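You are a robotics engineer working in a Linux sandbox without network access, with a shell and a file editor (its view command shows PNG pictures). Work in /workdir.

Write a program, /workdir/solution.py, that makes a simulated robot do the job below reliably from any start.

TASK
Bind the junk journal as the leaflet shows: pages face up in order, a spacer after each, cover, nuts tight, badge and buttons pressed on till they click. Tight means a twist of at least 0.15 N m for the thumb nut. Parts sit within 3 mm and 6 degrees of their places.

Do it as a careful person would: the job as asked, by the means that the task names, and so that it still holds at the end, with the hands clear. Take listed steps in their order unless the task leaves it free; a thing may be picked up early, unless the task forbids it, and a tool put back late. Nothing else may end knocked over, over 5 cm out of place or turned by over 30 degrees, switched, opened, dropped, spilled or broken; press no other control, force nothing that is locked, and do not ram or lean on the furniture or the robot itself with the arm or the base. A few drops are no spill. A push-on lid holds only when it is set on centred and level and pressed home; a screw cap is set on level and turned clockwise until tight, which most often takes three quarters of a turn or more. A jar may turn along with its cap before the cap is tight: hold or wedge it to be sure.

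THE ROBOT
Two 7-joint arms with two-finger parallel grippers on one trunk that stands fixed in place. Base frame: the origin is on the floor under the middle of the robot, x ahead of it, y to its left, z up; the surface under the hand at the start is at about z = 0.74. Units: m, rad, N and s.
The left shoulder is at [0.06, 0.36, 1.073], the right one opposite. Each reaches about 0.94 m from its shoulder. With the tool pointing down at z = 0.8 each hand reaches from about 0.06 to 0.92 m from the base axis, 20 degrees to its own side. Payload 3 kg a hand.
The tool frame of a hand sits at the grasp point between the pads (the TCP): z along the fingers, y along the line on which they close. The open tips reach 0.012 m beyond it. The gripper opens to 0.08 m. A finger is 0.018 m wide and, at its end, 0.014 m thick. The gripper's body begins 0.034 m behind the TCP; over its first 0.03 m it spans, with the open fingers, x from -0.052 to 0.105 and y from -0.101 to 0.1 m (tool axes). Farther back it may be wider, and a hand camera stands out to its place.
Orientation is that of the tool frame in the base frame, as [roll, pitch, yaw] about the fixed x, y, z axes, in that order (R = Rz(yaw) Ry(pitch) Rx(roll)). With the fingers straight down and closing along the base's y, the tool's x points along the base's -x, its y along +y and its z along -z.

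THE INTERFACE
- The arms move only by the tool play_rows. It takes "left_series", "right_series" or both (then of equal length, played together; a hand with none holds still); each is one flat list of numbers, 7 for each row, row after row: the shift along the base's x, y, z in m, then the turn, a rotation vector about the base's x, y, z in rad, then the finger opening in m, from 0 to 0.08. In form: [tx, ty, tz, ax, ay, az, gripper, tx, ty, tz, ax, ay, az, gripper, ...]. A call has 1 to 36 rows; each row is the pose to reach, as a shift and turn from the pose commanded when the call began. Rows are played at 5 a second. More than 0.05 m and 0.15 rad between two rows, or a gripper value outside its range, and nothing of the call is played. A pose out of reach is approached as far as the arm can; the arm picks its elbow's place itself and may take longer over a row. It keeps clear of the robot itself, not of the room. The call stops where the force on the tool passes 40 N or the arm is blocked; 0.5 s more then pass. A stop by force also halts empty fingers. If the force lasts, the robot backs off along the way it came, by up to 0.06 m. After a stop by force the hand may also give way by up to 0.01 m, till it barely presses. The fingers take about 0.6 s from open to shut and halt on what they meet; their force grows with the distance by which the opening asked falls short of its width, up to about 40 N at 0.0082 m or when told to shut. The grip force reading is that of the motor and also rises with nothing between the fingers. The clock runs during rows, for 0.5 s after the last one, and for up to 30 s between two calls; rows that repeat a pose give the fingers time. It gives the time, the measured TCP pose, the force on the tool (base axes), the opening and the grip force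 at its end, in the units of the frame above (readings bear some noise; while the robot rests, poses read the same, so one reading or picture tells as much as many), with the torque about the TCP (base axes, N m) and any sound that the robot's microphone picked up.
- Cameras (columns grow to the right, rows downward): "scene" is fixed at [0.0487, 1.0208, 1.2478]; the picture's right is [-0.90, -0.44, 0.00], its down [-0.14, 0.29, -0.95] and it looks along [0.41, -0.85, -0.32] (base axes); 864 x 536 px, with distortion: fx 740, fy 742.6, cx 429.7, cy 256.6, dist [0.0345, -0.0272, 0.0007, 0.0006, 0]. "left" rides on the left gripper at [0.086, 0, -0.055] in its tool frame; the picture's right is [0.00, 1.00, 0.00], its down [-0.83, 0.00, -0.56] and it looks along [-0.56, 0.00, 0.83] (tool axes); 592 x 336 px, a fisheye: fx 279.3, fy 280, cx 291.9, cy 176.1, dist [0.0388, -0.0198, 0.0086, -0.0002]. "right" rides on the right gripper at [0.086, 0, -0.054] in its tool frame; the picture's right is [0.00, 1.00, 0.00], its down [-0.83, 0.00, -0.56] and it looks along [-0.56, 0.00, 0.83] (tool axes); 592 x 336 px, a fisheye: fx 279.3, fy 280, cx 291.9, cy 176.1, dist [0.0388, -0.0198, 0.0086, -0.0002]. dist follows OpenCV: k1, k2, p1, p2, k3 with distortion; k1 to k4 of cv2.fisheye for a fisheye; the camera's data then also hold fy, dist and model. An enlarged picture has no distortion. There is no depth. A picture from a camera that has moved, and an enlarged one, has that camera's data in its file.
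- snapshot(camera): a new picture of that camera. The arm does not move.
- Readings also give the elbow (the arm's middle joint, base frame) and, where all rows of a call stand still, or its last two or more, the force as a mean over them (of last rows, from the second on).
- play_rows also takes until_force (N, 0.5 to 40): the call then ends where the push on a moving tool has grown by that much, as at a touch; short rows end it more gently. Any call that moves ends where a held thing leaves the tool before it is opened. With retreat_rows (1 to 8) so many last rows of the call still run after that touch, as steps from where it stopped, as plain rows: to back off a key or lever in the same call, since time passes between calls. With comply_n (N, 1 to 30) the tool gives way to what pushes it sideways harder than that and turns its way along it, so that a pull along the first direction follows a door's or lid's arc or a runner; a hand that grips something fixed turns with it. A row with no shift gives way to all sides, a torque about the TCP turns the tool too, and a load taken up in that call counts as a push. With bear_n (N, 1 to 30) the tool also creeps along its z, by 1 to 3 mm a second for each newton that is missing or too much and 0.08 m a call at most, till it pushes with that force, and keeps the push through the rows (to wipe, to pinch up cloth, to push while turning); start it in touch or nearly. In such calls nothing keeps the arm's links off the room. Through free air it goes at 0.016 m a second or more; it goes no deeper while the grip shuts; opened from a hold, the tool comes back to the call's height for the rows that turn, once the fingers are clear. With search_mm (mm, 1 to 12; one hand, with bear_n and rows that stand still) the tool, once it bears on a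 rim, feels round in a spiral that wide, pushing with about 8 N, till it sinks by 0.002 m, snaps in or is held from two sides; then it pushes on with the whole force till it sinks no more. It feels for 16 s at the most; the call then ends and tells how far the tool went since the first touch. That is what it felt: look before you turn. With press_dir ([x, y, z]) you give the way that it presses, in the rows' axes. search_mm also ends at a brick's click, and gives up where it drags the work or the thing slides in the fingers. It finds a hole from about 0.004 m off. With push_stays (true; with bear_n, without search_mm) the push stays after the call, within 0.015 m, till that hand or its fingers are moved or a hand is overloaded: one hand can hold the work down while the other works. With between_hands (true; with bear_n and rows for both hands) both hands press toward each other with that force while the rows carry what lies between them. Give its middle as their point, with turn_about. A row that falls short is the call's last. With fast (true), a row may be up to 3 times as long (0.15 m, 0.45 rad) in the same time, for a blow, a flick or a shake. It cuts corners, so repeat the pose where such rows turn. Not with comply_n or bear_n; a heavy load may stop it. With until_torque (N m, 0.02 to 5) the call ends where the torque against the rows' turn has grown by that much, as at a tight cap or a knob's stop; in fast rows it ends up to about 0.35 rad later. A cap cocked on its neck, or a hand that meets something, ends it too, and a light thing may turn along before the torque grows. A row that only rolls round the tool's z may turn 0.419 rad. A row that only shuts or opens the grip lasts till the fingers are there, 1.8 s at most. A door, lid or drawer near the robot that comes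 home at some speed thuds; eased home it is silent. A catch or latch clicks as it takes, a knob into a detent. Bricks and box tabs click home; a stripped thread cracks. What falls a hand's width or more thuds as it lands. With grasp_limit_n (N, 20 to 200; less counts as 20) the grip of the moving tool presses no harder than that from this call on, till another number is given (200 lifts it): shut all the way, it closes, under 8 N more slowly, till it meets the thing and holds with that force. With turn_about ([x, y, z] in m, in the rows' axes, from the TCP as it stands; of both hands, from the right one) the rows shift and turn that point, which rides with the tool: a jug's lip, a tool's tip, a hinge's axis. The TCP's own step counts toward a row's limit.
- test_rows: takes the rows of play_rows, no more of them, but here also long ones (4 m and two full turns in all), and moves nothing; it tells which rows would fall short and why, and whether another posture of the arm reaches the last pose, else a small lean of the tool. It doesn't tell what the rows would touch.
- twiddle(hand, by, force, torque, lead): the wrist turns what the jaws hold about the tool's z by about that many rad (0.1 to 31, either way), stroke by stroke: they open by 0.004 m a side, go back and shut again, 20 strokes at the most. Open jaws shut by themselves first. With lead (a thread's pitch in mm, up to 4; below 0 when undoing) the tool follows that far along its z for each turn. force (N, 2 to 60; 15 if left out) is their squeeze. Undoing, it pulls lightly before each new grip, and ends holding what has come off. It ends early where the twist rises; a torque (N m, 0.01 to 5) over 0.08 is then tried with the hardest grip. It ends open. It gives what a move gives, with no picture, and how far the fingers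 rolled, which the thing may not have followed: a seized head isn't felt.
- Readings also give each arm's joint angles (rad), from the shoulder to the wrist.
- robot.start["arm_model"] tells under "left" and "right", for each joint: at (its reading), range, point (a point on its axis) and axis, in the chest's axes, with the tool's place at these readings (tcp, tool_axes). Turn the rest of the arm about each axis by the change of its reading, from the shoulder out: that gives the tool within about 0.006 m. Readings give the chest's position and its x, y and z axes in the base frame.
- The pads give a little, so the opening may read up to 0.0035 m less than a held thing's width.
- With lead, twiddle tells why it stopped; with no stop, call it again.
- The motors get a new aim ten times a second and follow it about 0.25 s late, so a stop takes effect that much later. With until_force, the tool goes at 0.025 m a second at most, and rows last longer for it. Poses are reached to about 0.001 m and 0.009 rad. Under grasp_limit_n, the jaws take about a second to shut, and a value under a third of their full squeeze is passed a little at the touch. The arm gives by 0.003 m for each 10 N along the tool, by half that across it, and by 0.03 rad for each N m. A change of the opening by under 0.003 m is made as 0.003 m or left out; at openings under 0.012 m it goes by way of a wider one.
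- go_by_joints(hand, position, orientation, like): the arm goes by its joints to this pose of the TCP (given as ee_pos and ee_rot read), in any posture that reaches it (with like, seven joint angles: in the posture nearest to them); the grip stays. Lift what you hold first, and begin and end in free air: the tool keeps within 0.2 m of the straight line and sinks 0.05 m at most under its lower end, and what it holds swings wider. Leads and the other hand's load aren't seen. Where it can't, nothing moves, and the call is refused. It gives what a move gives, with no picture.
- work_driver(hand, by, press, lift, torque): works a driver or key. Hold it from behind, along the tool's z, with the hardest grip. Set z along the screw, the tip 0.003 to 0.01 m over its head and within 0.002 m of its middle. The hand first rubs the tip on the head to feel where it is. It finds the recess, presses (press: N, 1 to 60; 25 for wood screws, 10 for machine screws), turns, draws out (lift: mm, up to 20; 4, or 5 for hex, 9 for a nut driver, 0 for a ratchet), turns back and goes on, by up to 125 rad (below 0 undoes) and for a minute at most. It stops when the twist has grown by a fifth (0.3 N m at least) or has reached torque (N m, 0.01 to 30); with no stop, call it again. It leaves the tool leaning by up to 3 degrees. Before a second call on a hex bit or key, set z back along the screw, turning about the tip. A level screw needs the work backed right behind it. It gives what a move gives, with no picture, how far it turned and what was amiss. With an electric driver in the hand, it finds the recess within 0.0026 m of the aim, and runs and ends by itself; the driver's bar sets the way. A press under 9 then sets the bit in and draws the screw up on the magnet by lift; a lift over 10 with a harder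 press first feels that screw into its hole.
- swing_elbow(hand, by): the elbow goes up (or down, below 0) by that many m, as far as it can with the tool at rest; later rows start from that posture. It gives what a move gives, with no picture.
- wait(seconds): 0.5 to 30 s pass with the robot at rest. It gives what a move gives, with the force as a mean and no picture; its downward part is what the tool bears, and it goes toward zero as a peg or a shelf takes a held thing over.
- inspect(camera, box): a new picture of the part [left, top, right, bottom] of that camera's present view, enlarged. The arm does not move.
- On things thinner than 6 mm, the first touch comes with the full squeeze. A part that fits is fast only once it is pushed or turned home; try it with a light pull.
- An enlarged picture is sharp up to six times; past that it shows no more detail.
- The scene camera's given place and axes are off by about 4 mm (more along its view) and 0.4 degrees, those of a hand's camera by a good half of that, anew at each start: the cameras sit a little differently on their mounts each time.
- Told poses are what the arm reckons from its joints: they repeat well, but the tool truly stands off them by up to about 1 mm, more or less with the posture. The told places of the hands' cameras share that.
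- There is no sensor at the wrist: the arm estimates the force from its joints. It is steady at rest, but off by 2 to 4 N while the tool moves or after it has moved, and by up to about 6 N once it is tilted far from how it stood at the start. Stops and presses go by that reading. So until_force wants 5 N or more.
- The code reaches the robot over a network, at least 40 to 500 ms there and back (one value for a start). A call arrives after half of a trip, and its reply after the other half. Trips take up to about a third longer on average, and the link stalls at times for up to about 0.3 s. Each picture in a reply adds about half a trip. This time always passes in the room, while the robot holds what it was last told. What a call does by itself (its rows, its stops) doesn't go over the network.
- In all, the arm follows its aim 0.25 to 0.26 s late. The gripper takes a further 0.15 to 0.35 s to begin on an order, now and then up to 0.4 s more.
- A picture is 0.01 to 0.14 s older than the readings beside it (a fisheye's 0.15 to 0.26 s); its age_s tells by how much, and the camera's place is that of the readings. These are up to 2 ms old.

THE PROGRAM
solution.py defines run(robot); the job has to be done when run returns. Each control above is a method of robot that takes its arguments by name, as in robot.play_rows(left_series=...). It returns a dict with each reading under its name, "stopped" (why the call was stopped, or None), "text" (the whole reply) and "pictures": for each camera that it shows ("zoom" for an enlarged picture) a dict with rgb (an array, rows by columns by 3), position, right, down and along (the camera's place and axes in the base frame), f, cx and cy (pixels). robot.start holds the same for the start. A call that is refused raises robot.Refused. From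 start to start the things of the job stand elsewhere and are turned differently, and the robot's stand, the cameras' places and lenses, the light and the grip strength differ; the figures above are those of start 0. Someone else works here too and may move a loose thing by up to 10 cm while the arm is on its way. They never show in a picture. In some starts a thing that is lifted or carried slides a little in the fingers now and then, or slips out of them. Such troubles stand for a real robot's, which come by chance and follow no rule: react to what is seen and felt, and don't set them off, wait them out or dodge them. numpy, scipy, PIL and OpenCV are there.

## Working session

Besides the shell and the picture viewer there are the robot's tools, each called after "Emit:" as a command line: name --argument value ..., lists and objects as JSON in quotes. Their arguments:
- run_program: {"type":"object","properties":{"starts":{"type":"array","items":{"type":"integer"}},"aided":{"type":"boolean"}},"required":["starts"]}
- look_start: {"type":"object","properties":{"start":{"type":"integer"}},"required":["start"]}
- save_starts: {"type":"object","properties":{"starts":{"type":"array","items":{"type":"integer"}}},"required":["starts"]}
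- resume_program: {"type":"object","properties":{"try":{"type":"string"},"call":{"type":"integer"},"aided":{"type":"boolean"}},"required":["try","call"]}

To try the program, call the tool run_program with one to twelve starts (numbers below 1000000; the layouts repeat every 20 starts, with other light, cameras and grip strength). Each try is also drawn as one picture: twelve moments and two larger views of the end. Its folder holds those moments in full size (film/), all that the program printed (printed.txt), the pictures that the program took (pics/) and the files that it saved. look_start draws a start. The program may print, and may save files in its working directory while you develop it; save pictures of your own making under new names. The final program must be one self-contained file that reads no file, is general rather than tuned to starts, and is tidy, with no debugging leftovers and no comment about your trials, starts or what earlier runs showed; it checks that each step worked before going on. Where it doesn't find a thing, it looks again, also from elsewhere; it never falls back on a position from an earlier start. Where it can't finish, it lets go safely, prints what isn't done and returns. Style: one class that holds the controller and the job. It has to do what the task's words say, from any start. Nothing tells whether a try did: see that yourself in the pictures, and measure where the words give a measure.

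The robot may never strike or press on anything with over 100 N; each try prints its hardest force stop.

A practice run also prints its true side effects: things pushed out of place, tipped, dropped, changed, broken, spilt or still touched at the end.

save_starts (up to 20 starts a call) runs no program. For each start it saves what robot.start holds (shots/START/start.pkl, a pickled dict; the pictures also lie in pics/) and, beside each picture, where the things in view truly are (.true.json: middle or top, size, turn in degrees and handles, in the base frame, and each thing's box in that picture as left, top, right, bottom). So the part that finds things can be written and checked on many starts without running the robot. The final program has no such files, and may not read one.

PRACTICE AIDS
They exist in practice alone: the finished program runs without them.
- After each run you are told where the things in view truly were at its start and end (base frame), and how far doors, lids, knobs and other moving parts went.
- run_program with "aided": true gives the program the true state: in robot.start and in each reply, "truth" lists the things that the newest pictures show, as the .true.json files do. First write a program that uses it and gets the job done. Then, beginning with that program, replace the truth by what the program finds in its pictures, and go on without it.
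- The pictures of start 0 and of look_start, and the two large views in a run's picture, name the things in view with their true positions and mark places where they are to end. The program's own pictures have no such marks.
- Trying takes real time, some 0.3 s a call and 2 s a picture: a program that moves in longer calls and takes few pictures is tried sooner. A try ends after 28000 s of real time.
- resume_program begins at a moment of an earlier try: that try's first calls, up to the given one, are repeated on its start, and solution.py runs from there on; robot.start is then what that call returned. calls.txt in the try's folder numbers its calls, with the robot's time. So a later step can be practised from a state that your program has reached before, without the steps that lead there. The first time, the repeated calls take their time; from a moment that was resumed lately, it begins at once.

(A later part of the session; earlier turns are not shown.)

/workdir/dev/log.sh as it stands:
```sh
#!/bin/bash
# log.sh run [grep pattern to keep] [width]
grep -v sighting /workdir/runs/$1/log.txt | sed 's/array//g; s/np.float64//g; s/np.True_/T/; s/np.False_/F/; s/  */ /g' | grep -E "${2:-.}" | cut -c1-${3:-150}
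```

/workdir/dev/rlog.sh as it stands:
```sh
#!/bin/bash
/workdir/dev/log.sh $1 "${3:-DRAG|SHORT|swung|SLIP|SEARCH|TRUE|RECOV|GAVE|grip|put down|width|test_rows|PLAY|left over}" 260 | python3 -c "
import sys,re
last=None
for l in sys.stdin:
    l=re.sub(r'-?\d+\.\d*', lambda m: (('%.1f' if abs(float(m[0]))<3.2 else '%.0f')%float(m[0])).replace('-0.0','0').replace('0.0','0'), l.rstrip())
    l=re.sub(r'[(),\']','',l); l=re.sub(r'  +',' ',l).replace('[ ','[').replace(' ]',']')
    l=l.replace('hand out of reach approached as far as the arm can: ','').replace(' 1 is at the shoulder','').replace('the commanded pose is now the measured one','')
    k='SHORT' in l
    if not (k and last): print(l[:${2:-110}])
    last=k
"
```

```bash
cd /workdir; sed -n 1,300p src/3_job.py
```

```text
    # ------------------------------------------------------------ finding parts

    def book(self):
        """The frame of the back cover with its posts."""
        return self.jig @ self.play_in_jig

    def hand_for(self, spot):
        """The hand on that side of the jig, if it reaches so far; in doubt, the one that is at work."""
        hands = ["left", "right"] if apply(inv(self.jig), spot)[1] > 95 - 8 * SIDE[self.hand] else ["right", "left"]
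        return next((hand for hand in hands if apart(pose(*spot), pose(*SHOULDER[hand])) < 780 + 10 * (hand == self.hand)), hands[0])

    def look(self, spot):
        """An enlarged picture of the table round a spot, from above."""
        self.aim(spot, 380, yaw_of(self.jig))
        if abs(self.reading[self.hand + "_joint angles"][2]) > 1.2:
            self.swing_to(self.tool())      # the shoulder has wound itself up
        return self.close_up([spot + (x, y, 0) for x, y in box(0, 0, 170, 170)])

    def find_leaflet(self):
        """Notes the nearest long straight edge behind the jig."""
        view = self.look(apply(self.jig, [100, 0, 0]))
        for x in range(120, 270, 12):
            score, foot = next(matches(view, "foot", turned(self.jig @ pose(x), range(-16, 17)), 7, 1.0))
            if score > 0.55:
                self.leaflet = inv(self.jig) @ foot
                self.note("leaflet", six_of(self.leaflet), score)
                return

    def is_loose(self, name, where):
        """Whether what is seen there can be a loose part: not drawn on the leaflet, not fitted, and neither sunk nor in mid-air."""
        kind, local = kind_of(name), inv(self.book()) @ where
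        middle, (x, y, z) = middle_of(kind, local), points_of(kind, local).T
        drawn = middle[0] > 145 and apply(inv(self.leaflet), middle)[0] > 0
        fitted = any(SHAPES[kind_of(other)]["outline"] is SHAPES[kind]["outline"] and apart(place, pose(*middle)) < 6
                     and (middle[2] < place[2, 3] + 7 or not is_long(kind)) for other, place in self.fitted)
        floor = max([BACK_TOP] + [place[2, 3] for _, place in self.fitted]) if to_book(*middle[:2]) < -2 else 0
        rests = middle[2] > floor - 8 and z.min() < (POST_TOP + 8 if to_book(x, y).min() < 0 else 32)
        return abs(middle[1]) < ROOM - 80 and not drawn and not fitted and (rests or not is_long(kind))

    def flat_parts(self, view, kind, spot):
        """The names and poses of the loose parts of a kind that lie face up round a spot."""
        for score, where in sightings(view, kind, np.r_[spot[:2], self.table], 170):
            x, y, _ = apply(inv(self.jig), where[:3, 3])
            names = [name for name in (PAGE_ORDER if kind == "page" else [kind]) if has_colour(view, name, where)]
            self.note("  sighting", kind, names, score, six_of(inv(self.jig) @ where))
            if names and self.is_loose(names[0], where) and to_book(x, y) > (20 if is_long(kind) else 8):
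                yield names[0], where

    def expect(self, name, spot):
        """Notes where to look first for a part."""
        self.hints[name].insert(0, np.r_[spot[:2], self.table])

    def find(self, name, mistaken):
        """Looks where such a part was seen, then all over the table, then closely; gives the picture and the part's pose."""
        kind = kind_of(name)
        usual = apply(self.jig, {"page": (50, 200, 0), "cover": (50, -200, 0), "spacer": (-140, 200, 0)}.get(kind, (-110, -110, 0)))
        first = (self.hints[name] + [usual])[0]
        grid = apply(self.jig, [(x, y, 0) for x in (-140, 50) for y in range(-440, 441, 220)])
        for _ in range(2):
            sweep = sorted(grid, key=lambda spot: np.linalg.norm(spot - first))
            sweep += list(apply(self.jig, [(-45, y, 0) for y in range(-330, 331, 220)]))
            for _ in range(25):
                if not self.hints[name] and not sweep:
                    break
                spot = (self.hints[name] or sweep).pop(0)
                self.use(self.hand_for(spot))
                view = self.look(spot)
                where = self.pick_out(name, view, spot, mistaken)
                if where is not None:
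                    return view, where
            self.upset.add(name)
        raise Unfinished("the %s was not found" % name)

    def pick_out(self, name, view, spot, mistaken):
        """The pose of such a part near the spot that a picture shows, if there is one; others are noted for later."""
        known = [pose(*hint) for hint in self.hints[name]]
        parts = [(other, where) for other, where in self.flat_parts(view, kind_of(name), spot)
                 if other != name or name in self.upset or sum(apart(where, wrong) < 10 for wrong in mistaken) < 2]
        mine = [where for other, where in parts if other == name]
        if name in self.upset:
            found = self.search(name, view, spot, mine, known)
            parts = [(other, where) for other, where in parts if other != name]
        else:
            found = next((where for where in mine if apart(where, pose(*spot)) < 110 and self.hand_for(where[:3, 3]) == self.hand), None)
        for other, where in parts:
            hints = [hint for hint in self.hints[other] if apart(where, pose(*hint)) > 20]
            self.hints[other] = hints if where is found else hints + [at_height(where, self.table)[:3, 3]]
        return found

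    def search(self, name, view, spot, flat, known):
        """Looks closely at what may be the part in any attitude, but for those known before; gives its pose, if it is there."""
        kind, lookout, tried = kind_of(name), self.tool(), [(where, 12) for where in known]
        for span in (0, 50, 170):
            roughs = [where for _, where in suspects(view, name, np.r_[spot[:2], self.table], span)] if span else flat
            fresh = (where for where in roughs if self.is_loose(name, where) and all(
                apart(along_sight(view, kind, where, other[2, 3]), other) > gap for other, gap in tried))
            for rough in itertools.islice(fresh, 5 if span == 50 else 8):
                tried.append((rough, 7))
                if apart(self.tool(), lookout) > 5:
                    self.travel(lookout)
                where = self.scrutinize(name, rough)
                if where is not None:
                    return where
        return None

    def scrutinize(self, name, rough):
        """The pose of a part in any attitude, from above and from two sides; None if it isn't that part."""
        kind = kind_of(name)
        views = [self.close_up_round(kind, rough)]
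        poses = examine(views[0], kind, rough, self.table)[:4]
        share = share_of(views, kind, poses[0])
        self.note("  suspect", name, six_of(inv(self.jig) @ poses[0]), share, evidence(views, kind, poses[0]), may_be(views[0], name, poses[0]))
        if share < 0.5 or not may_be(views[0], name, poses[0]) or not self.is_loose(name, poses[0]):
            return None
        for turn in (0.8, -0.8):
            self.aim(middle_of(kind, poses[0]), 220, yaw_of(self.jig) + turn, 0.3)
            views.append(self.close_up_round(kind, poses[0]))
        fits = [*triangulate(views, kind, poses), *triangulate(views[::-1], kind, examine(views[2], kind, poses[0], self.table)[:4])]
        coloured = kind == "page" and has_colour(views[0], name, poses[0]) and not has_colour(views[0], "back", poses[0])
        where = max(fits, key=lambda found: evidence(views, kind, found) - 1000 * (coloured and found[2, 2] < -0.3))
        self.note("  scrutinized", name, six_of(inv(self.jig) @ where), np.degrees(np.arccos(where[2, 2])), np.array([share_of([view], kind, where) for view in views]), evidence(views, kind, where))
        back_cover = kind == "page" and not coloured and np.linalg.norm(apply(inv(self.book()), where[:3, 3]) - [0, 0, BACK_TOP]) < 7
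        if evidence(views, kind, where) < SHAPES[kind]["sure"] or back_cover or not self.is_loose(name, where):
            return None
        return settled(kind, where, self.table)

    def pin_down(self, name, view, where):
        """The pose of a part that was seen flat from above, from a second picture close by; None if it isn't there."""
        kind = kind_of(name)
        close = self.close_up_of(kind, where, margin=12)
        turns = [0] if is_round(kind) else np.arange(-3, 3.1, 0.75)
        guesses = [guess for rise in (0, -4, 4) for guess in turned(along_sight(view, kind, where, where[2, 3] + rise), turns)]
        guess, share = locate(close, kind, guesses, 6, slack_of(kind, lean=0.05 if is_long(kind) else 0.01))
        if not is_long(kind):
            height = min(np.arange(self.table, self.table + 25, 0.5), key=lambda z: apart(
                along_sight(view, kind, where, z), along_sight(close, kind, guess, z)))
            guess = along_sight(close, kind, guess, self.table if height < self.table + 3 else height)
            guess, share = fit([close], kind, guess, slack_of(kind, height=0.05, lean=0.01))
        self.note("pinned", name, share, six_of(inv(where) @ guess))
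        if share < 0.75 or (kind == "page" and not has_colour(close, name, guess)):
            return None
        return levelled(guess) if lean_of(guess) < 0.02 else guess

    # ------------------------------------------------------------ taking parts

    def obstacles(self):
        """The jig and the book as boxes in its frame: x, y, half length, half width, top."""
        boxes = [(0, 0, 90, 50, 5), (0, 0, 68, 28, BACK_TOP)] + [(*block, BLOCK_TOP) for block in BLOCKS]
        boxes += [(x, y, 6, 6, POST_TOP + 3) for x, y in POSTS]
        for name, place in self.fitted:
            shape = SHAPES[kind_of(name)]
            boxes.append((*place[:2, 3], *np.abs(shape["outline"]).max(axis=0), place[2, 3] + shape["top"]))
            if name in ORNAMENTS:
                boxes.append((*BADGE_STUD, *np.multiply(ORNAMENTS[name], 0.5), place[2, 3] + shape["top"] + 5))
        return boxes

    def headroom(self, tool, opening=80.0):
        """How far the gripper stays from each obstacle and from the room's side; and from the leaflet that leans behind."""
        x, y, z = apply(inv(self.book()) @ tool, np.vstack([BODY, fingers_at(opening)])).T
        gaps = [np.max([abs(x - at_x) - half_x, abs(y - at_y) - half_y, z - top], axis=0).min()
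                for at_x, at_y, half_x, half_y, top in self.obstacles()]
        behind, _, up = apply(inv(self.jig @ self.leaflet) @ tool, BODY).T
        return np.array(gaps + [ROOM + 30 - abs(y).max()]), np.min(0.5 * up - behind)

    def rate_grips(self, name, where, plane, clutter, blocked=()):
        """The costs and the grips on a part, cheapest first: with most room, and doing most to bring it into the hand as needed."""
        kind = kind_of(name)
        choices = []
        for grip, cost in grips_on(name, where, self.table):
            if not in_reach(self.hand, grip.tool) or apply(grip.tool, BODY)[:, 2].min() < self.table + 7:
                continue
            gaps, to_leaflet = self.headroom(grip.tool, grip.width + 8)
            if gaps.min() < -1.5:
                continue
            tips = [(x, side * y, TIP) for x in range(-10, 11, 2) for y in grip.width / 2 + np.arange(1, 20, 2) for side in (-1, 1)]
            cost += (30 if is_long(kind) else 100) * sample(clutter, apply(inv(plane) @ grip.tool, tips)[None, :, 1::-1] + NEARBY).mean()
            cost += np.interp(gaps, (-1.5, 3, 10), (20, 1.4, 0)).sum() + 0.15 * max(0, 10 - to_leaflet)
            cost += 0.7 * abs(self.heading(grip.tool) - yaw_of(self.jig))
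            cost += 0.3 * max(0, FOLDED + 35 - np.linalg.norm(wrist_of(self.hand, grip.tool)))
            cost += sum(40 * np.exp(-apart(grip.tool, other.tool) / 35) for other in blocked
                        if abs(grip.width - other.width) < 7 and abs(grip.tool[:3, 1] @ other.tool[:3, 1]) > 0.9)
            held = inv(grip.tool) @ grip.part
            if is_backward(held):
                cost += 25 + 10 * lean_of(held)
            elif not grip.ready:
                cost += (10 if is_long(kind) else 7) + 20 * unloading(kind, held, grip.width)[1]
            choices.append((cost, grip))
        return sorted(choices, key=lambda choice: choice[0]) or [(200.0, None)]

    def choose_grip(self, name, view, where, blocked):
        """The cost and the cheapest grip that the arm can reach; None for the grip if there is none, or too many have failed."""
        choices = self.rate_grips(name, where, *surroundings(view, kind_of(name), where), blocked)
        if choices[0][1] is None or len(blocked) > 3:
            return 200.0, None
        best = next((choice for choice in choices[:12] if self.can_reach(choice[1].tool)), choices[0])
        self.note("grip", best[1] and (six_of(inv(self.jig) @ best[1].tool @ DOWN), best[1][2:]), best[0], len(choices), [i for i, c in enumerate(choices) if c is best])
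        return best

    def free_place(self, kind, hands):
        """A place on the bare table, in reach of these hands, where a part has room for the fingers on both sides."""
        spot = apply(self.jig, [-150, -60 if "left" in hands else -130, 0])
        plane = pose(*spot, yaw_of(self.jig))
        view = self.look(spot)
        colours, seen = plan_view(view, plane, 170, 1.0)
        brightness = colours.sum(axis=2)
        clutter = clutter_map(view, plane, 170) + (~seen | (brightness < 0.5 * np.median(brightness[seen])))
        size = 2 * np.abs(SHAPES[kind]["outline"]).max(axis=0).astype(int)[::-1] + 1
        crowding = sum(weight * cv2.blur(clutter.astype(np.float32), (size + room).tolist()) for weight, room in ((3, (24, 24)), (1, (80, 50))))
        places = [(crowding[170 + x, 170 + y] + 4e-5 * np.hypot(x - 20, y), x, y) for x in range(-30, 81, 10) for y in range(-130, 131, 10)]
        for _, x, y in sorted(places):
            place = plane @ pose(x, y)
            tool = place @ pose(z=TIP) @ DOWN
            if all(FOLDED + 30 < np.linalg.norm(wrist_of(hand, tool)) < 760 for hand in hands) and self.headroom(tool)[0].min() > 15:
                return place
        raise Unfinished("there is no room to put the %s down" % kind)

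    def way_out(self, name, view, where, stuck):
        """The cost and the way of the best short slide: over bare ground, to a place with room for the fingers."""
        kind = kind_of(name)
        plane, clutter = surroundings(view, kind, where)
        points = points_of(kind, inv(plane) @ where)
        choices = []
        for length, turn in itertools.product((30, 70) if is_long(kind) else (30,), np.arange(8) * np.pi / 4):
            way = apply(pose(yaw=yaw_of(where) + turn), [length, 0, 0])
            cost = min(self.rate_grips(name, pose(*way) @ where, plane, clutter)[0][0], 100)
            cost += 0.06 * (clutter * footprint(np.vstack([points, points + way]))).sum()
            cost += 0.2 * np.ptp(np.cross(way, points)[:, 2]) / length      # what lies right against it doesn't show
            cost += 3 * max(0, NEAR_EDGE - apply(inv(self.jig) @ plane, points + way)[:, 0].min())
            choices.append((cost + 100 * sum(way @ other > 0.8 * length * np.linalg.norm(other) for other in stuck), way))
        self.note("  ways", [(round(c), w[:2].round().tolist()) for c, w in sorted(choices, key=lambda choice: choice[0])[:5]])
        return min(choices, key=lambda choice: choice[0])

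    def drag(self, kind, where, way):
        """Draws a part along a way by the shut fingertips on its top."""
        top = SHAPES[kind]["top"] / 2 * abs(where[2, 2]) + np.abs(SHAPES[kind]["outline"]).max(axis=0)[1] * (lean_of(where) > 1.2)
        spot = middle_of(kind, where) + (0, 0, top) + where[:3, 0] * np.clip(way @ where[:3, 0], -25, 25) * is_long(kind)
        tools = [pose(*spot, yaw, pitch) @ pose(z=TIP) @ DOWN
                 for pitch in (0.0, 0.3, -0.3, 0.55) for yaw in np.radians(sorted(range(-90, 91, 30), key=abs))]

        def room(tool):
            gaps = np.min([self.headroom(pose(*part * way + (0, 0, 8)) @ tool, 0.0)[0] for part in (0, 0.5, 1)], axis=0)
            return np.sort(np.minimum(gaps, 8))[:3].sum()

        tool = max((tool for tool in tools if in_reach(self.hand, tool)), key=room, default=None)
        self.note("DRAG", way, tool is not None and six_of(inv(self.jig) @ tool @ DOWN))
        if tool is not None:
            self.opening = 0.0
            self.travel(pose(z=35) @ tool)
            if self.lower(pose(z=-12) @ tool, force=6) > 0.5:
                self.play(self.path([pose(*way) @ self.tool()], 3.0), bear_n=5, press_dir=[0, 0, -1])
            self.lift(20)

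    def close_on(self, kind, grip):
        """Goes down round a part and grips it; tells whether it is held."""
        shape = SHAPES[kind]
        self.settle(before(grip.tool, max(15, self.table + TIP + 28 - grip.tool[2, 3])))
        left = self.lower(grip.tool)
        self.note("  left over", left)
        if left > shape["top"] - shape["waist"] + shape["bite"] - min(2.6, shape["top"] / 2):
            return False
        if self.reading["stopped"]:
            self.ease_off()
        if self.set_fingers(0.0):
            self.ease_off()
            self.set_fingers(0.0)
        self.note("  width", self.width(), self.reading[self.hand + "_finger_force"])
        if not (0.6 * grip.width if kind == "badge" else max(grip.width - 4, 0.4)) < self.width() < grip.width + 2:
            self.set_fingers(min(max(grip.width, self.width()) + 8, 80.0))
            return False
        self.held, self.grip_width = inv(self.tool()) @ grip.part, self.width()
        if is_round(kind) or kind == "spacer":
            across = self.held[1, :2]
            turn = np.arctan2(-across[0], across[1])
            self.held = self.held @ pose(yaw=turn if is_round(kind) else round(turn / np.pi) * np.pi)
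        return True

    def release(self):
        """Opens the fingers a little and draws them off the part."""
        self.held = None
        self.set_fingers(min(self.width() + 8, 80.0))
        self.move(self.tool() @ pose(z=-12 - 15 * lean_of(self.tool())), pace=6.0, rest=0)

    def put_down(self, name):
        """Lays the part in the hand on its resting place, as nearly face up as it goes."""
        kind = kind_of(name)
        tools = [unloading(kind, self.held, self.grip_width, most)[0] for most in (1.35, 0.9, 0.5)]
        goals = [self.resting_place @ pose(yaw=turn) @ tool for tool in tools for turn in sorted(np.arange(-8, 8) * np.pi / 8, key=abs)]
        goal = next((goal for goal in goals if in_reach(self.hand, goal) and abs(self.heading(goal) - yaw_of(self.jig)) < 3.2
                     and self.headroom(goal, self.grip_width + 8)[0].min() > 20 * lean_of(goal) and self.can_reach(goal)), goals[0])
        self.note("put down", six_of(inv(self.jig) @ goal @ DOWN), np.degrees(np.arccos((goal @ self.held)[2, 2])))
        self.carry(kind, pose(z=30) @ goal)
        self.lower(goal, force=6)
        self.expect(name, self.resting_place[:3, 3])
        self.release()

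    def hand_over(self, name):
        """Passes a part that is held by its back to the other hand: beside the fingers on a long one, else tip to tip."""
        giver, held, spot = self.hand, self.held, pose(self.jig[0, 3] - 50, max(self.jig[1, 3] - 110, -260), self.table + 200)
        self.cruise(at_height(self.tool(), self.table + 140), spot @ DOWN)
```

```bash
cd /workdir; sed -n 301,572p src/3_job.py; cat dev/hooks.py
```

```text
        self.swing_to(spot @ nudge([0, 0, 0, -SIDE[giver] * np.pi / 2, 0, 0]) @ DOWN, SIDEWAYS)
        part, goal = self.tool() @ held, self.tool() @ nudge([0, 0, 2 * TIP - 4, np.pi, 0, 0])
        if is_long(kind_of(name)):
            goal = pose(*part[:3, 0] * np.copysign(35, -inv(held)[0, 3])) @ goal @ pose(z=4)
        self.note("HANDOVER", giver, six_of(inv(spot) @ part), self.grip_width)

        self.hand, self.held = OTHER[giver], None
        self.set_fingers(self.grip_width + 11)
        self.swing_to(pose(z=30) @ goal @ pose(z=-110), SIDEWAYS)
        self.move(goal @ pose(z=-50))
        self.settle(goal @ pose(z=-14))
        left = self.lower(goal, force=6)
        self.note("  touch", left, np.array(self.reading[giver + "_ee_pos"]) * 1000 - (part @ inv(held))[:3, 3], self.reading["stopped"])
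        self.set_fingers(0.0)
        self.note("  width", left, self.width(), six_of(inv(goal) @ self.tool()), self.reading["stopped"])
        if abs(self.width() - self.grip_width) < 2:
            held, self.hand = inv(self.tool()) @ part, giver
        self.set_fingers(self.grip_width + 12)
        self.move(self.tool() @ pose(z=-40), pose(z=30) @ self.tool() @ pose(z=-110), pace=12.0)
        self.swing_to(self.parking())
        self.hand, self.held, self.opening = OTHER[self.hand], held, 0.0
        self.use(self.hand)
        self.swing_to(spot @ DOWN)

    def take(self, name, view, where, grip):
        """Goes to a part and grips it; tells whether it is held, or None if it wasn't there any more."""
        self.opening = grip.width + 8
        above = before(grip.tool, 45)
        self.travel(above)
        if np.linalg.norm(six_of(inv(above) @ self.tool()) * [1, 1, 1, 50, 50, 50]) > 6:
            return False
        if name not in self.upset:
            pinned = self.pin_down(name, view, where)
            if pinned is None:
                return None
            grip = grip._replace(tool=pinned @ inv(where) @ grip.tool, part=pinned @ inv(where) @ grip.part)
        if self.close_on(kind_of(name), grip):
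            return True
        self.move(above, pace=15.0)
        return False

    def fetch(self, name, place):
        """Takes a part so that it can be fitted, first laying it out anew if need be; False if it has dropped into place."""
        kind, blocked, mistaken, dragged, bench = kind_of(name), [], [], [], None
        for _ in range(20):
            view, where = self.find(name, mistaken)
            middle = middle_of(kind, where)
            if is_long(kind) and np.linalg.norm(middle - middle_of(kind, self.book() @ place)) < 3 and where[2, 2] > 0.998:
                return False
            self.expect(name, middle)
            if self.hand_for(middle) != self.hand:
                continue
            cost, grip = self.choose_grip(name, view, where, [grip for grip in blocked if apart(grip.part, where) < 10])
            if name in self.upset and cost > (45 if is_long(kind) else 90):
                other_cost, way = self.way_out(name, view, where, [way for start, way in dragged if apart(start, where) < 15])
                if grip is None or other_cost < cost + 30:
                    self.drag(kind, where, way)
                    blocked, dragged = [], dragged + [(where, way)]
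                    continue
            if grip is None:
                mistaken += [where, where]
                continue
            backward = is_backward(inv(grip.tool) @ grip.part)
            if bench is None and (name in self.upset or not grip.ready):
                bench = self.free_place(kind, list(SIDE) if backward else [self.hand])
            taken = self.take(name, view, where, grip)
            if taken is None:
                mistaken.append(where)
            elif not taken:
                blocked.append(grip)
                if to_book(*apply(inv(self.jig), middle)[:2]) > 40:
                    self.hints[name].append(self.hints[name].pop(0))
            else:
                self.hints[name].pop(0)
                self.resting_place = levelled(self.tool() @ self.held) if bench is None else bench
                self.lift(15, pace=5.0)
                if grip.ready:
                    return True
                if backward:
                    self.hand_over(name)
                self.put_down(name)
                blocked, bench = [], None
        raise Unfinished("the %s could not be picked up" % name)

    def measure_hold(self, kind):
        """Where the part sits in the fingers now; None if the picture doesn't tell. The more it has tipped, the clearer that must be."""
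        view = self.close_up_of(kind, self.tool() @ self.held, margin=6 if is_long(kind) else 10)
        guess = view["tool"] @ self.held
        where, share = fit([view], kind, guess, slack_of(kind) if is_long(kind) else slack_of(kind, 2.0, 0.1, 0.03))
        if share < 0.92:
            guesses = [guess @ pose(z=drop, pitch=pitch) for drop in (0, 2, -2, -4) for pitch in np.radians(sorted(range(-18, 19, 3), key=abs))]
            other = locate(view, kind, guesses, 10, slack_of(kind) if is_long(kind) else slack_of(kind, 2.0, 1.0, 0.03))
            if clearness(view, kind, other[0]) > clearness(view, kind, where) + max(0.04, 0.7 * lean_of(inv(guess) @ other[0])):
                where, share = other
        self.note("held", six_of(DOWN @ inv(view["tool"]) @ where) * [1, 1, 1, 57.3, 57.3, 57.3], share, clearness(view, kind, where))
        return inv(view["tool"]) @ where if share > 0.7 else None

    def line_up(self, name, hover):
        """Brings the part in the hand to a pose, going by how it sits in the fingers; puts it down if that is askew."""
        kind = kind_of(name)
        if apart(self.tool() @ self.held, hover) > 10 or lean_of(self.tool() @ self.held) > 0.05:
            self.carry(kind, at_height(hover, self.table + POST_TOP + 14) @ inv(self.held))
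        for look in range(3):
            last, held = self.held, self.measure_hold(kind)
            self.held = last if held is None else held
            if held is None or lean_of(held) > 0.15 or abs(held[0, 3]) > (16 if is_long(kind) else 6):
                self.put_down(name)
                return False
            change = np.linalg.norm(six_of(inv(last) @ held) * [1, 1, 1, 40, 40, 40])
            if look and change < 0.5 and np.linalg.norm((self.tool() @ held - hover)[:3, 3]) < 0.6:
                break
            self.settle(hover @ inv(held))
        return True

    # ------------------------------------------------------------ fitting parts

    def is_seen(self, name, place):
        """Looks at the book from above, notes where its posts stand, and tells whether the part lies at its place."""
        kind = kind_of(name)
        self.move(at_height(self.tool(), max(self.tool()[2, 3], self.table + POST_TOP + 18)), pace=20.0, rest=0)
        self.opening = 80.0
        self.travel(self.jig @ OVERLOOK)
        if is_long(kind):
            view = self.close_up(apply(self.book(), [(x, y, z) for x, y in box(0, 0, 74, 34) for z in (place[2, 3], POST_TOP)]))
            posts, share = fit([view], "posts", self.book(), (0.5, 0.5, 1e-3, 1e-5, 1e-5, 0.005), reach=1.0)
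            self.note("posts", six_of(inv(self.jig) @ posts), share)
            if share > 0.7:
                self.play_in_jig = levelled(inv(self.jig) @ posts)
        else:
            view = self.close_up_of(kind, self.book() @ place)
        where, share = fit([view], kind, self.book() @ place, (0.3, 0.3, 0.2, 0.002, 0.002, 0.004), reach=0.8)
        error = six_of(inv(self.book() @ place) @ where)
        self.note("seen?", name, error * [1, 1, 1, 57.3, 57.3, 57.3], share, clearness(view, kind, where))
        return share > 0.65 and np.linalg.norm(error[:3]) < 2 and (kind != "page" or has_colour(view, name, where))

    def is_felt(self, name, place):
        """Presses lightly on the spine where the part should be, and tells whether it has the right height."""
        kind = kind_of(name)
        if apart(self.tool(), self.book()) > 25:
            self.travel(self.jig @ OVERLOOK)
        rise = self.feel(self.book() @ pose(place[0, 3], SPINE + (2 if is_long(kind) else -7), place[2, 3] + SHAPES[kind]["top"] - 0.5))
        return abs(rise) < (2.5 if kind == "spacer" else 1.4)

    def is_fitted(self, name, place):
        return (name != "spacer" and self.is_seen(name, place)) or self.is_felt(name, place)

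    def set_on_posts(self, name, place, least_tips):
        """Lowers the part in the hand over the posts, as far as it goes with the fingertips least_tips over its place."""
        for _ in range(4):
            seat = self.book() @ place
            if not self.line_up(name, at_height(seat, self.table + POST_TOP + 5)):
                return False
            goal = seat @ inv(self.held)
            self.lower(at_height(goal, max(goal[2, 3] + 0.3, seat[2, 3] + least_tips + TIP)), force=8 if is_long(kind_of(name)) else 6)
            height = (self.tool() @ self.held)[2, 3] - self.table
            self.note("  down at", height, place[2, 3])
            if height < POST_TOP - 3.5:
                return True
            self.lift(7, pace=4.0)
        self.put_down(name)
        return False

    def thread(self, name, place):
        """Slides the page, spacer or cover in the hand down the posts; the fingers stay over the ornament below."""
        if not self.set_on_posts(name, place, 6.0 if name == "spacer" else 0.3):
            return False
        self.release()
        if not self.is_fitted(name, place):
            raise Slipped
        return True

    def turn_nut(self, place, by, twist):
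        """Turns the nut on its post; tells whether it met the twist."""
        # The fingertips pass over the button's stud.
        self.settle(pose(*(self.book() @ place)[:3, 3], yaw_of(self.tool() @ DOWN)) @ pose(z=7.0 + TIP) @ DOWN)
        self.reading = self.robot.twiddle(hand=self.hand, by=by, force=40, torque=twist, lead=0.8 * np.sign(by))
        self.opening = self.width()
        self.note("  twiddle", twist, six_of(inv(self.book() @ place) @ self.tool() @ DOWN), self.reading["text"].split("fingers rolled")[-1].replace("\n", " ")[:90])
        return "twist" in str(self.reading["stopped"]) or "too hard" in str(self.reading["stopped"])

    def screw_on(self, name, place):
        """Sets the nut in the hand on its post and turns it until it is tight."""
        twist = min(TWIST, TWIST_PER_GRIP * self.reading[self.hand + "_finger_force"])
        if not self.set_on_posts(name, place, 0.0):
            return False
        self.held = None
        self.set_fingers(34.0)
        stops = 0
        for _ in range(12):
            stops += self.turn_nut(place, 3.0 if stops else 10.0, twist)
            if stops == 2:
                break
        self.release()
        if not stops:
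            raise Slipped
        if stops < 2 or not self.is_fitted(name, place):
            raise Unfinished("the nut did not come down tight")
        return True

    def press_on(self, name, place):
        """Presses the badge or button in the hand onto its stud until it clicks."""
        for attempt in range(4):
            seat = self.book() @ place
            if not self.line_up(name, pose(z=11) @ seat):
                return False
            self.heard = ""
            self.lower(seat @ inv(self.held), force=6)
            self.note("  down at", six_of(inv(seat) @ self.tool() @ self.held))
            for force in (12, 21, 30):
                if "snap" not in self.heard:
                    self.play([self.tool()] * 8, bear_n=force, **({"search_mm": 3} if attempt % 2 else {}))
                    self.note("  pressed", force, six_of(inv(seat) @ self.tool() @ self.held), self.heard)
            if "snap" in self.heard:
                self.release()
                return True
            self.lift(8, pace=4.0)
        self.put_down(name)
        return False

    def add(self, name, place, method):
        """Fetches a part and fits it by the method. One that gets away may have dropped into place; else it is sought."""
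        for _ in range(8):
            self.note("=====", name)
            try:
                if not self.fetch(name, place) or method(name, place):
                    return
            except Slipped:
                self.note("SLIPPED", six_of(inv(self.jig) @ self.tool() @ DOWN), self.reading["stopped"])
                lost_at = self.tool()
                self.release()
                if is_long(kind_of(name)) and apart(lost_at, self.book() @ place) < 10 and self.is_seen(name, place):
                    return
                self.upset.add(name)
                self.expect(name, lost_at[:3, 3])
        raise Unfinished("the %s could not be fitted" % name)

    def steps(self):
        """The parts in the leaflet's order: name, place on the book, method."""
        height = BACK_TOP
        for name in [name for page in PAGE_ORDER for name in (page, "spacer")] + ["cover"]:
            yield name, pose(0, SPINE if name == "spacer" else 0, height), self.thread
            height += SHAPES[kind_of(name)]["top"]
        for x, y in POSTS:
            yield "nut", pose(x, y, height), self.screw_on
        yield "badge", pose(*BADGE_STUD, height), self.press_on
        for x, y in BUTTON_STUDS:
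            # Turned so, the fingers pass between the nut and the badge.
            yield "button", pose(x, y, height, -0.87 * np.sign(x)), self.press_on

    def bind(self):
        steps = list(self.steps())
        try:
            self.find_jig()
            for hand in ("right", "left"):
                self.calibrate(hand)
            self.find_leaflet()
            for name, place, method in steps:
                self.add(name, place, method)
                self.fitted.append((name, place))
            print("The journal is bound.")
        except (Unfinished, self.robot.Refused) as trouble:
            names = [step[0] for step in steps[len(self.fitted):]]
            print("Stopped: %s. Not fitted: %s." % (trouble, ", ".join(names)))
            with contextlib.suppress(Slipped):
                if self.held is not None:
                    self.put_down(names[0])
            self.held = None
        self.park()


def run(robot):
    Binder(robot).bind()

# ======== development hooks
import pickle as _pk, time as _time
np.set_printoptions(precision=2, suppress=True, linewidth=200)
_LOG = open('log.txt', 'w'); _VIEWS = []
def _note(self, *a):
    print('[%.0f v%d]' % (self.reading['t'], len(_VIEWS) - 1), *[round(float(x), 2) if isinstance(x, (float, np.floating)) else x for x in a], file=_LOG, flush=True)
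Binder.note = _note
def p6(T): return np.r_[T[:3, 3], np.degrees(Rotation.from_matrix(T[:3, :3]).as_euler('xyz'))]
_vo = Binder.view_of
def _view_of(self, picture):
    v = _vo(self, picture); hand = self.hand
    if picture is not self.lenses[hand]:
        v['n'] = len(_VIEWS); _VIEWS.append(1)
        _pk.dump({**{k: x for k, x in v.items() if k != 'image'}, 'jpg': cv2.imencode('.webp', picture['rgb'], [cv2.IMWRITE_WEBP_QUALITY, 98])[1], 'hand': hand, 'table': self.table, 'jig': self.jig, 'fitted': list(self.fitted)}, open('v%03d.pkl' % v['n'], 'wb'))
    return v
Binder.view_of = _view_of
_fit = fit; _FITS = open('fits.pkl', 'wb')
def fit(views, kind, guess, slack, *a, **k):
    w, s = _fit(views, kind, guess, slack, *a, **k)
    _pk.dump(([v['n'] for v in views], kind, guess, slack, w, s), _FITS); _FITS.flush()
    return w, s
_play = Binder.play
def _play2(self, tools, **o):
    hand = self.hand
    try: return _play(self, tools, **o)
    finally:
        r = self.reading; stop = r['stopped']
        if 'out of reach' in r['text']: self.note('  SHORT', [l for l in r['text'].split('\n') if 'out of reach' in l][0][:200], p6(self.tool() @ DOWN))
        if (stop and 'changed by as much' not in stop) or r.get('heard'): self.note('  PLAY', hand, o, p6(inv(self.jig if self.jig is not None else np.eye(4)) @ self.tool() @ DOWN), 'F', r[hand + '_ft_force'], 'w', self.width(), str(stop)[:200], r.get('heard'))
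Binder.play = _play2
```

```bash
cd /workdir; cut -c1-220 runs/027_start738/log.txt | tail -30; ls runs/027_start738 runs/027_start738/pics
```

```text
[3 v-1]    elbow left 34.4 344.88 [-0.08 -0.73 -0.15  2.86 -0.12  1.01 -0.13]
[5 v-1]    elbow right 13.94 732.36 [0.22 0.61 0.14 1.2  0.13 1.89 0.37]
[8 v1]    elbow right 7.29 791.52 [0.35 1.04 0.11 0.81 0.02 1.57 0.41]
[8 v2] jig 0.97
[12 v2]    elbow right 19.88 757.72 [ 0.33  0.84  0.18  1.19 -0.22  1.31 -0.37]
[12 v3] jig 0.91
[16 v3]    elbow right 3.32 744.87 [ 0.41  0.78 -0.01  1.3   0.22  1.12  1.21]
[16 v4] jig 0.99
[20 v4]    elbow right 5.89 649.24 [ 0.45  0.53  0.03  1.82 -0.13  0.66  0.57]
[20 v5] jig 0.88
[23 v5]    elbow right 8.57 735.86 [ 0.39  0.87  0.06  1.37 -0.06  0.9   0.46]
[23 v6] jig 0.93
[23 v6] calibrated right [-0.14  1.6  -1.41  0.87  3.87  3.11  1.55  1.6   0.79 -0.24 -0.04 -2.51] [730.52 -51.9  740.92   0.     0.    -0.  ] 0.17
[31 v6] touch -0.51
[37 v6]    elbow right 54.66 366.07 [-0.18 -0.65 -0.27  2.8  -0.19  0.98 -0.29]
[42 v6]    elbow left 18.3 776.4 [ 0.45  0.93  0.2   1.05 -0.11  1.25  0.61]
[42 v7] jig 0.92
[45 v7]    elbow left 6.34 790.56 [0.47 1.02 0.12 0.9  0.1  1.26 1.4 ]
[45 v8] jig 0.92
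[50 v8]    elbow left 23.64 777.53 [ 0.4   0.95  0.26  1.03 -0.25  1.29 -0.26]
[50 v9] jig 0.86
[53 v9]    elbow left 13.83 703.9 [ 0.55  0.69  0.08  1.55 -0.2   0.79  0.73]
[53 v10] jig 0.89
[56 v10]    elbow left 10.41 787.23 [ 0.49  1.1   0.11  0.94 -0.12  1.1   0.59]
[56 v11] jig 0.93
[56 v11] calibrated left [-1.19  0.22  0.09  1.1   2.64  2.75  0.74  0.85 -0.96 -0.28  0.   -0.49] [731.29 -51.05 739.29   0.     0.    -0.  ] 0.25
[61 v11]   SHORT left hand out of reach, approached as far as the arm can: row 12 (row 12: the arm is stretched; short by 0.006 m and 0.0 rad) [728.9  -82.5  780.8   -0.32   0.17  -0.09]
[61 v11] touch 9.49
runs/027_start738:
calls.txt
film
film.png
fits.pkl
log.txt
pics
printed.txt
recs.pkl
solution.py
v000.pkl
v001.pkl
v002.pkl
v003.pkl
v004.pkl
v005.pkl
v006.pkl
v007.pkl
v008.pkl
v009.pkl
v010.pkl
v011.pkl

runs/027_start738/pics:
000_left.json
000_left.png
000_right.json
000_right.png
000_scene.json
000_scene.png
003_right.json
003_right.png
005_zoom.json
005_zoom.png
007_zoom.json
007_zoom.png
010_zoom.json
010_zoom.png
012_zoom.json
012_zoom.png
015_zoom.json
015_zoom.png
017_zoom.json
017_zoom.png
027_zoom.json
027_zoom.png
030_zoom.json
030_zoom.png
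032_zoom.json
032_zoom.png
035_zoom.json
035_zoom.png
037_zoom.json
037_zoom.png
```

```bash
cd /workdir; grep -h "calibrated left" runs/*/log.txt -H | sed -E 's/runs\/([0-9]+_start[0-9]+).*\] \[ *([-0-9. ]+)\] .*/\1 \2/' | awk '{split($1,a,"start"); s=a[2]; if(!(s in seen)){seen[s]=1; d=sqrt(($2-60)^2+($3-360)^2); printf "%d %d %.0f %.0f %.0f  dist %.0f\n", s%20, s, $2,$3,$4,d}}' | sort -k7 -n | tail -30; grep -l SHORT runs/02[2-7]*/log.txt | while read f; do echo $f $(grep -c stretched $f); done | awk '$2>0'
```

```text
0 700 631 -49 741  dist 702
0 720 631 -50 739  dist 703
4 204 581 -149 740  dist 728
4 504 580 -150 741  dist 728
4 724 581 -150 740  dist 729
10 30 530 -199 740  dist 730
14 614 529 -199 740  dist 730
14 714 529 -200 740  dist 730
10 50 530 -200 741  dist 731
10 510 530 -200 740  dist 731
14 214 529 -200 740  dist 731
16 616 530 -199 740  dist 731
1 501 631 -99 740  dist 732
1 201 630 -101 741  dist 733
1 21 631 -100 741  dist 734
1 721 630 -101 740  dist 734
8 628 579 -199 740  dist 763
19 119 630 -149 741  dist 764
8 308 581 -199 740  dist 764
8 508 580 -199 741  dist 764
17 617 630 -151 740  dist 765
17 717 630 -150 740  dist 765
19 39 630 -151 740  dist 765
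19 619 631 -149 740  dist 765
8 208 581 -200 740  dist 765
18 18 730 -50 741  dist 785
18 618 730 -50 740  dist 785
18 218 730 -51 739  dist 786
18 718 731 -48 739  dist 786
18 738 731 -51 739  dist 787
runs/022_start500/log.txt 4
runs/022_start501/log.txt 4
runs/022_start509/log.txt 1
runs/023_start0/log.txt 8
runs/023_start501/log.txt 2
runs/024_start20/log.txt 4
runs/025_start617/log.txt 3
runs/025_start619/log.txt 4
runs/026_start700/log.txt 5
runs/026_start714/log.txt 1
runs/026_start717/log.txt 1
runs/026_start718/log.txt 1
runs/027_start720/log.txt 2
runs/027_start721/log.txt 3
runs/027_start724/log.txt 1
runs/027_start738/log.txt 1
```

```bash
cd /workdir; cat runs/027_start738/calls.txt | tail -12 | cut -c1-400; ls shots | tr '\n' ' '
```

```text
21 41.6 s inspect
22 44.8 s play_rows
23 44.9 s inspect
24 49.5 s play_rows
25 49.5 s inspect
26 52.9 s play_rows
27 53.0 s inspect
28 55.6 s play_rows
29 55.7 s inspect
30 58.4 s play_rows
31 61.3 s play_rows
32 62.3 s play_rows
0 1 10 11 12 13 14 15 16 17 18 19 2 3 4 5 6 7 8 9 
```

```bash
cd /workdir; cat dev/t_drop2.py; cat dev/dropper.py | head -60; dev/rlog.sh 027_start722 170 "=====|SLIP|TRUE|RECOV|GAVE|seen|touch|scrutinized|down at|grip|DRAG|DROP" | head -70
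```

```text
def run(robot):
    exercise(robot, [('blue', 2), ('spacer', 0), ('red', 2), ('spacer', 0), ('yellow', 1), ('spacer', 0), ('green', 1), ('spacer', 0), ('purple', 1), ('spacer', 0), ('cover', 1)], over=True)

# ======== emulated slips
import random as _rnd
NAMES = {'nut': 'thumb nut', 'button': 'bone button', 'badge': 'mask badge', 'spacer': 'spacer strip', 'cover': 'front cover'}
class Dropper:
    def __init__(self, robot, binder): self.robot, self.b, self.rows, self.truth = robot, binder, None, []
    def __getattr__(self, k): return getattr(self.robot, k)
    def inspect(self, **o):
        r = self.robot.inspect(**o); self.truth = r.get('truth', []); return r
    def test_rows(self, **o):
        r = self.robot.test_rows(**o)
        if 'short' in r['text']: self.b.note('   test_rows', r['text'][:220])
        return r
    def play_rows(self, **o):
        key = self.b.hand + '_series'; s = list(o[key]); n = len(s) // 7
        if getattr(self, 'over', False) and self.b.held is not None:
            ends = [self.b.tool()[:3, 3] + np.array(s[7 * i:7 * i + 3]) * 1000 for i in range(n)]
            near = [i for i, e in enumerate(ends) if np.hypot(*(e - self.b.book()[:3, 3])[:2]) < 25]
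            if near: self.rows = min(near[0] + _rnd.randint(0, 2), n - 1); self.over = False
        if self.b.held is None or 'until_force' in o or 'bear_n' in o:
            if self.b.held is not None: self.rows = None
            return self.robot.play_rows(**o)
        if self.rows is None or self.rows >= n:
            if self.rows is not None: self.rows -= n
            return self.robot.play_rows(**o)
        k = self.rows; self.rows = None; s = (s + s[-7:] * 4)[:7 * (k + 3)]
        for i in range(k, k + 3): s[7 * i + 6] = min(0.08, self.b.width() / 1000 + 0.006)
        self.robot.play_rows(**{key: s})
        return self.robot.play_rows(**{key: [0.0] * 21})
_REC = open('recs.pkl', 'wb')
def _nearest(b, name, point):
    mine = [t for t in b.robot.truth if t['name'] == NAMES.get(name, name + ' page')]
    known = [np.array(p) for n, pl in b.fitted if n == name for p in [(b.book() @ pl)[:3, 3]]]
    mine = [t for t in mine if all(np.linalg.norm(np.array(t['centre']) * 1000 - k - [0, 0, 3]) > 4 for k in known)]
    return sorted(mine, key=lambda t: np.hypot(*(np.array(t['centre'][:2]) * 1000 - point[:2])))
def _tell(b, t): return 'at', apply(inv(b.jig), np.array(t['centre']) * 1000).round(1), 'tilt', t['tilt'], 'yaw', t['yaw']
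_scr = Binder.scrutinize
def _scr2(self, name, rough):
    n0 = len(_VIEWS); w = _scr(self, name, rough); mine = _nearest(self, name, rough[:3, 3])
    if mine and (w is not None or np.hypot(*(np.array(mine[0]['centre'][:2]) * 1000 - rough[:2, 3])) < 20):
        self.note('    TRUE', *_tell(self, mine[0]), 'REJECTED' if w is None else ('err', (middle_of(kind_of(name), w) - np.array(mine[0]['centre']) * 1000).round(1), round(np.degrees(np.arccos(w[2, 2])))))
    _pk.dump(('scr', name, n0, len(_VIEWS) - 1, rough, w, self.robot.truth), _REC); _REC.flush()
    return w
Binder.scrutinize = _scr2
_sea = Binder.search
def _sea2(self, name, view, spot, flat, known):
    mine = [t for t in _nearest(self, name, spot) if all(np.hypot(*(np.array(t['centre'][:2]) * 1000 - k[:2, 3])) > 12 for k in known)]
    self.note('SEARCH', name, apply(inv(self.jig), spot).round(), *(_tell(self, mine[0]) if mine else ['none']))
    _pk.dump(('sea', name, view['n'], spot, known, self.robot.truth), _REC); _REC.flush()
    self.searches += 1
    if self.searches > self.most_searches: raise Unfinished('too many searches')
    return _sea(self, name, view, spot, flat, known)
Binder.search = _sea2; Binder.searches = 0; Binder.most_searches = 1000
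def exercise(robot, plan, over=False):
    b = Binder(robot); D = b.robot = Dropper(robot, b); _rnd.seed(float(robot.start['right_ee_pos'][0]))
    b.find_jig()
    for hand in ('right', 'left'): b.calibrate(hand)
    b.find_leaflet(); top = BACK_TOP
    for name, drops in plan:
        kind = kind_of(name); left = [drops]; b.hints = {k: v for k, v in b.hints.items()}
[37 v6] touch 0.5
[75 v11] touch 0.2
[80 v12] ===== blue
[83 v13] grip [29 224 25 0 0 0.1] 56 True 0.6 52 [0]
[106 v14] SLIPPED [0.3 -0.5 101 0 0 0] None
[112 v15] seen? blue [-0.5 -0.5 0 0 0.1 0.1] 0.8 0.6
[112 v15] ===== spacer
[116 v16] grip [-125 125 27 0 0 0] 14 True 2.5 34 [0]
[152 v20] down at 27 22
[161 v20] touch 0.5
[162 v20] ===== red
[185 v24] grip [37 -136 25 0 0 0] 56 True 0.2 54 [0]
[207 v25] SLIPPED [1.8 0.5 102 0 0 0] None
[213 v26] seen? red [-0.1 0.5 -0.1 0 0 0.3] 0.3 0.2
[213 v26] ===== red
[234 v30] scrutinized red [-0.1 2.4 58 0.5 0.1 0] 27 [0.8 0.8 0.8] 149
[234 v30] TRUE at [-0.4 0.6 62] tilt 26 yaw -93 err [0.5 1.3 -2.8] 27
[234 v30] grip [-9 -2.4 69 0.5 0.1 0] 56 True 10 106 [0]
[254 v31] RECOVERED red
[258 v31] SLIPPED [-10 -1.4 110 0.2 0.1 0] None
[264 v32] seen? red [0.3 0.1 -0.1 0 0 0.2] 0.3 0.2
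[264 v32] ===== red
[283 v36] scrutinized red [-2.5 8 52 1.2 0 0.1] 69 [0.4 0.4 0.5] -18
[283 v36] TRUE at [-2.4 -0.4 57] tilt 58 yaw -78 REJECTED
[299 v39] scrutinized red [-12 -19 12 0 -2.4 -2.0] 98 [0.3 0.5 0.5] -2.4
[299 v39] TRUE at [-2.4 -0.4 57] tilt 58 yaw -78 REJECTED
[317 v43] scrutinized red [-1.5 4 54 1.0 -0.1 0.1] 59 [0.9 0.7 0.7] 148
[317 v43] TRUE at [-2.4 -0.4 57] tilt 58 yaw -78 err [0.9 2.9 -1.8] 59
[317 v43] grip [-1.5 -7 61 0.2 -0.3 1.6] 42 False 18 31 [0]
[365 v48] scrutinized red [-2.4 4 55 1.0 -0.1 0.1] 59 [0.7 0.8 0.7] 133
[365 v48] TRUE at [-3 0.6 57] tilt 58 yaw -77 err [1.0 2.7 -1.7] 59
[365 v48] grip [-1.6 -9 56 0.5 -0.1 0.1] 26 False 29 41 [0]
[409 v52] scrutinized red [3 -9 30 0 0 0.1] 1.4 [0.9 0.8 0.6] 116
[409 v52] TRUE at [2.6 -9 34] tilt 2 yaw -87 err [0.7 0.6 -2.9] 0
[409 v52] grip [4 -18 45 0 0 0.1] 26 False 16 19 [0]
[455 v56] scrutinized red [-150 -169 0 0 0 0] 0.6 [0.7 0.9 1.0] 162
[455 v56] TRUE at [-150 -169 4] tilt 0 yaw -90 err [0.7 0.3 -2.7] 0
[455 v56] grip [-150 -169 11 0 0 0] 56 True 0 44 [0]
[480 v57] RECOVERED red
[507 v60] down at 77 28
[518 v62] down at 77 28
[530 v64] down at 71 28
[536 v65] seen? red [0.2 0.5 -0.1 0 0 0] 0.3 0.2
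[544 v65] touch 2.7
[545 v65] SLIPPED [-0.2 -19 55 0 0 0] None
[548 v65] ===== red
[570 v69] scrutinized red [0.6 -2.6 30 0 0 -0.1] 1.8 [0.9 0.6 0.6] 101
[570 v69] TRUE at [-0.4 -3 35] tilt 2 yaw -95 err [1.0 0.8 -4] 2
[570 v69] ===== spacer
[581 v70] grip [-124 224 27 0 0 0] 14 True 1.6 38 [0]
[616 v73] down at 70 31
[624 v73] touch 40
[626 v73] SLIPPED [1.1 -19 97 0 0 0] None
[629 v73] ===== spacer
[648 v77] scrutinized spacer [25 100 7 0 1.9 2.5] 72 [0.9 0.5 0.6] 19
[663 v80] scrutinized spacer [34 102 12 -1.8 0 0] 104 [0.5 0.6 0.8] 23
[679 v83] scrutinized spacer [34 103 -4 0 2.0 2.4] 80 [0.7 0.9 0.3] 21
[698 v86] scrutinized spacer [1.8 18 67 0.4 0 -3.1] 15 [0.8 0.9 0.8] 132
[698 v86] TRUE at [0.6 18 70] tilt 15 yaw -90 err [0.4 0.9 0.3] 15
[698 v86] grip [-1.6 18 80 0 -0.3 0] 14 True 13 55 [0]
[717 v87] RECOVERED spacer
[743 v90] down at 37 31
[753 v90] touch -0.3
[754 v90] ===== yellow
[763 v91] grip [29 135 25 0 0 0] 56 True 1.5 52 [0]
[788 v92] SLIPPED [0.6 -1.1 102 0 0 0] None
[794 v93] seen? yellow [-0.4 -0.1 0.1 0 -0.1 -0.3] 0.3 0.2
[794 v93] ===== yellow
[824 v97] scrutinized yellow [0.1 5 58 0.8 0 0] 44 [0.5 0.7 0.7] 89
[824 v97] TRUE at [-0.4 1.6 62] tilt 43 yaw -90 err [0.6 2.4 -2.6] 44
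```

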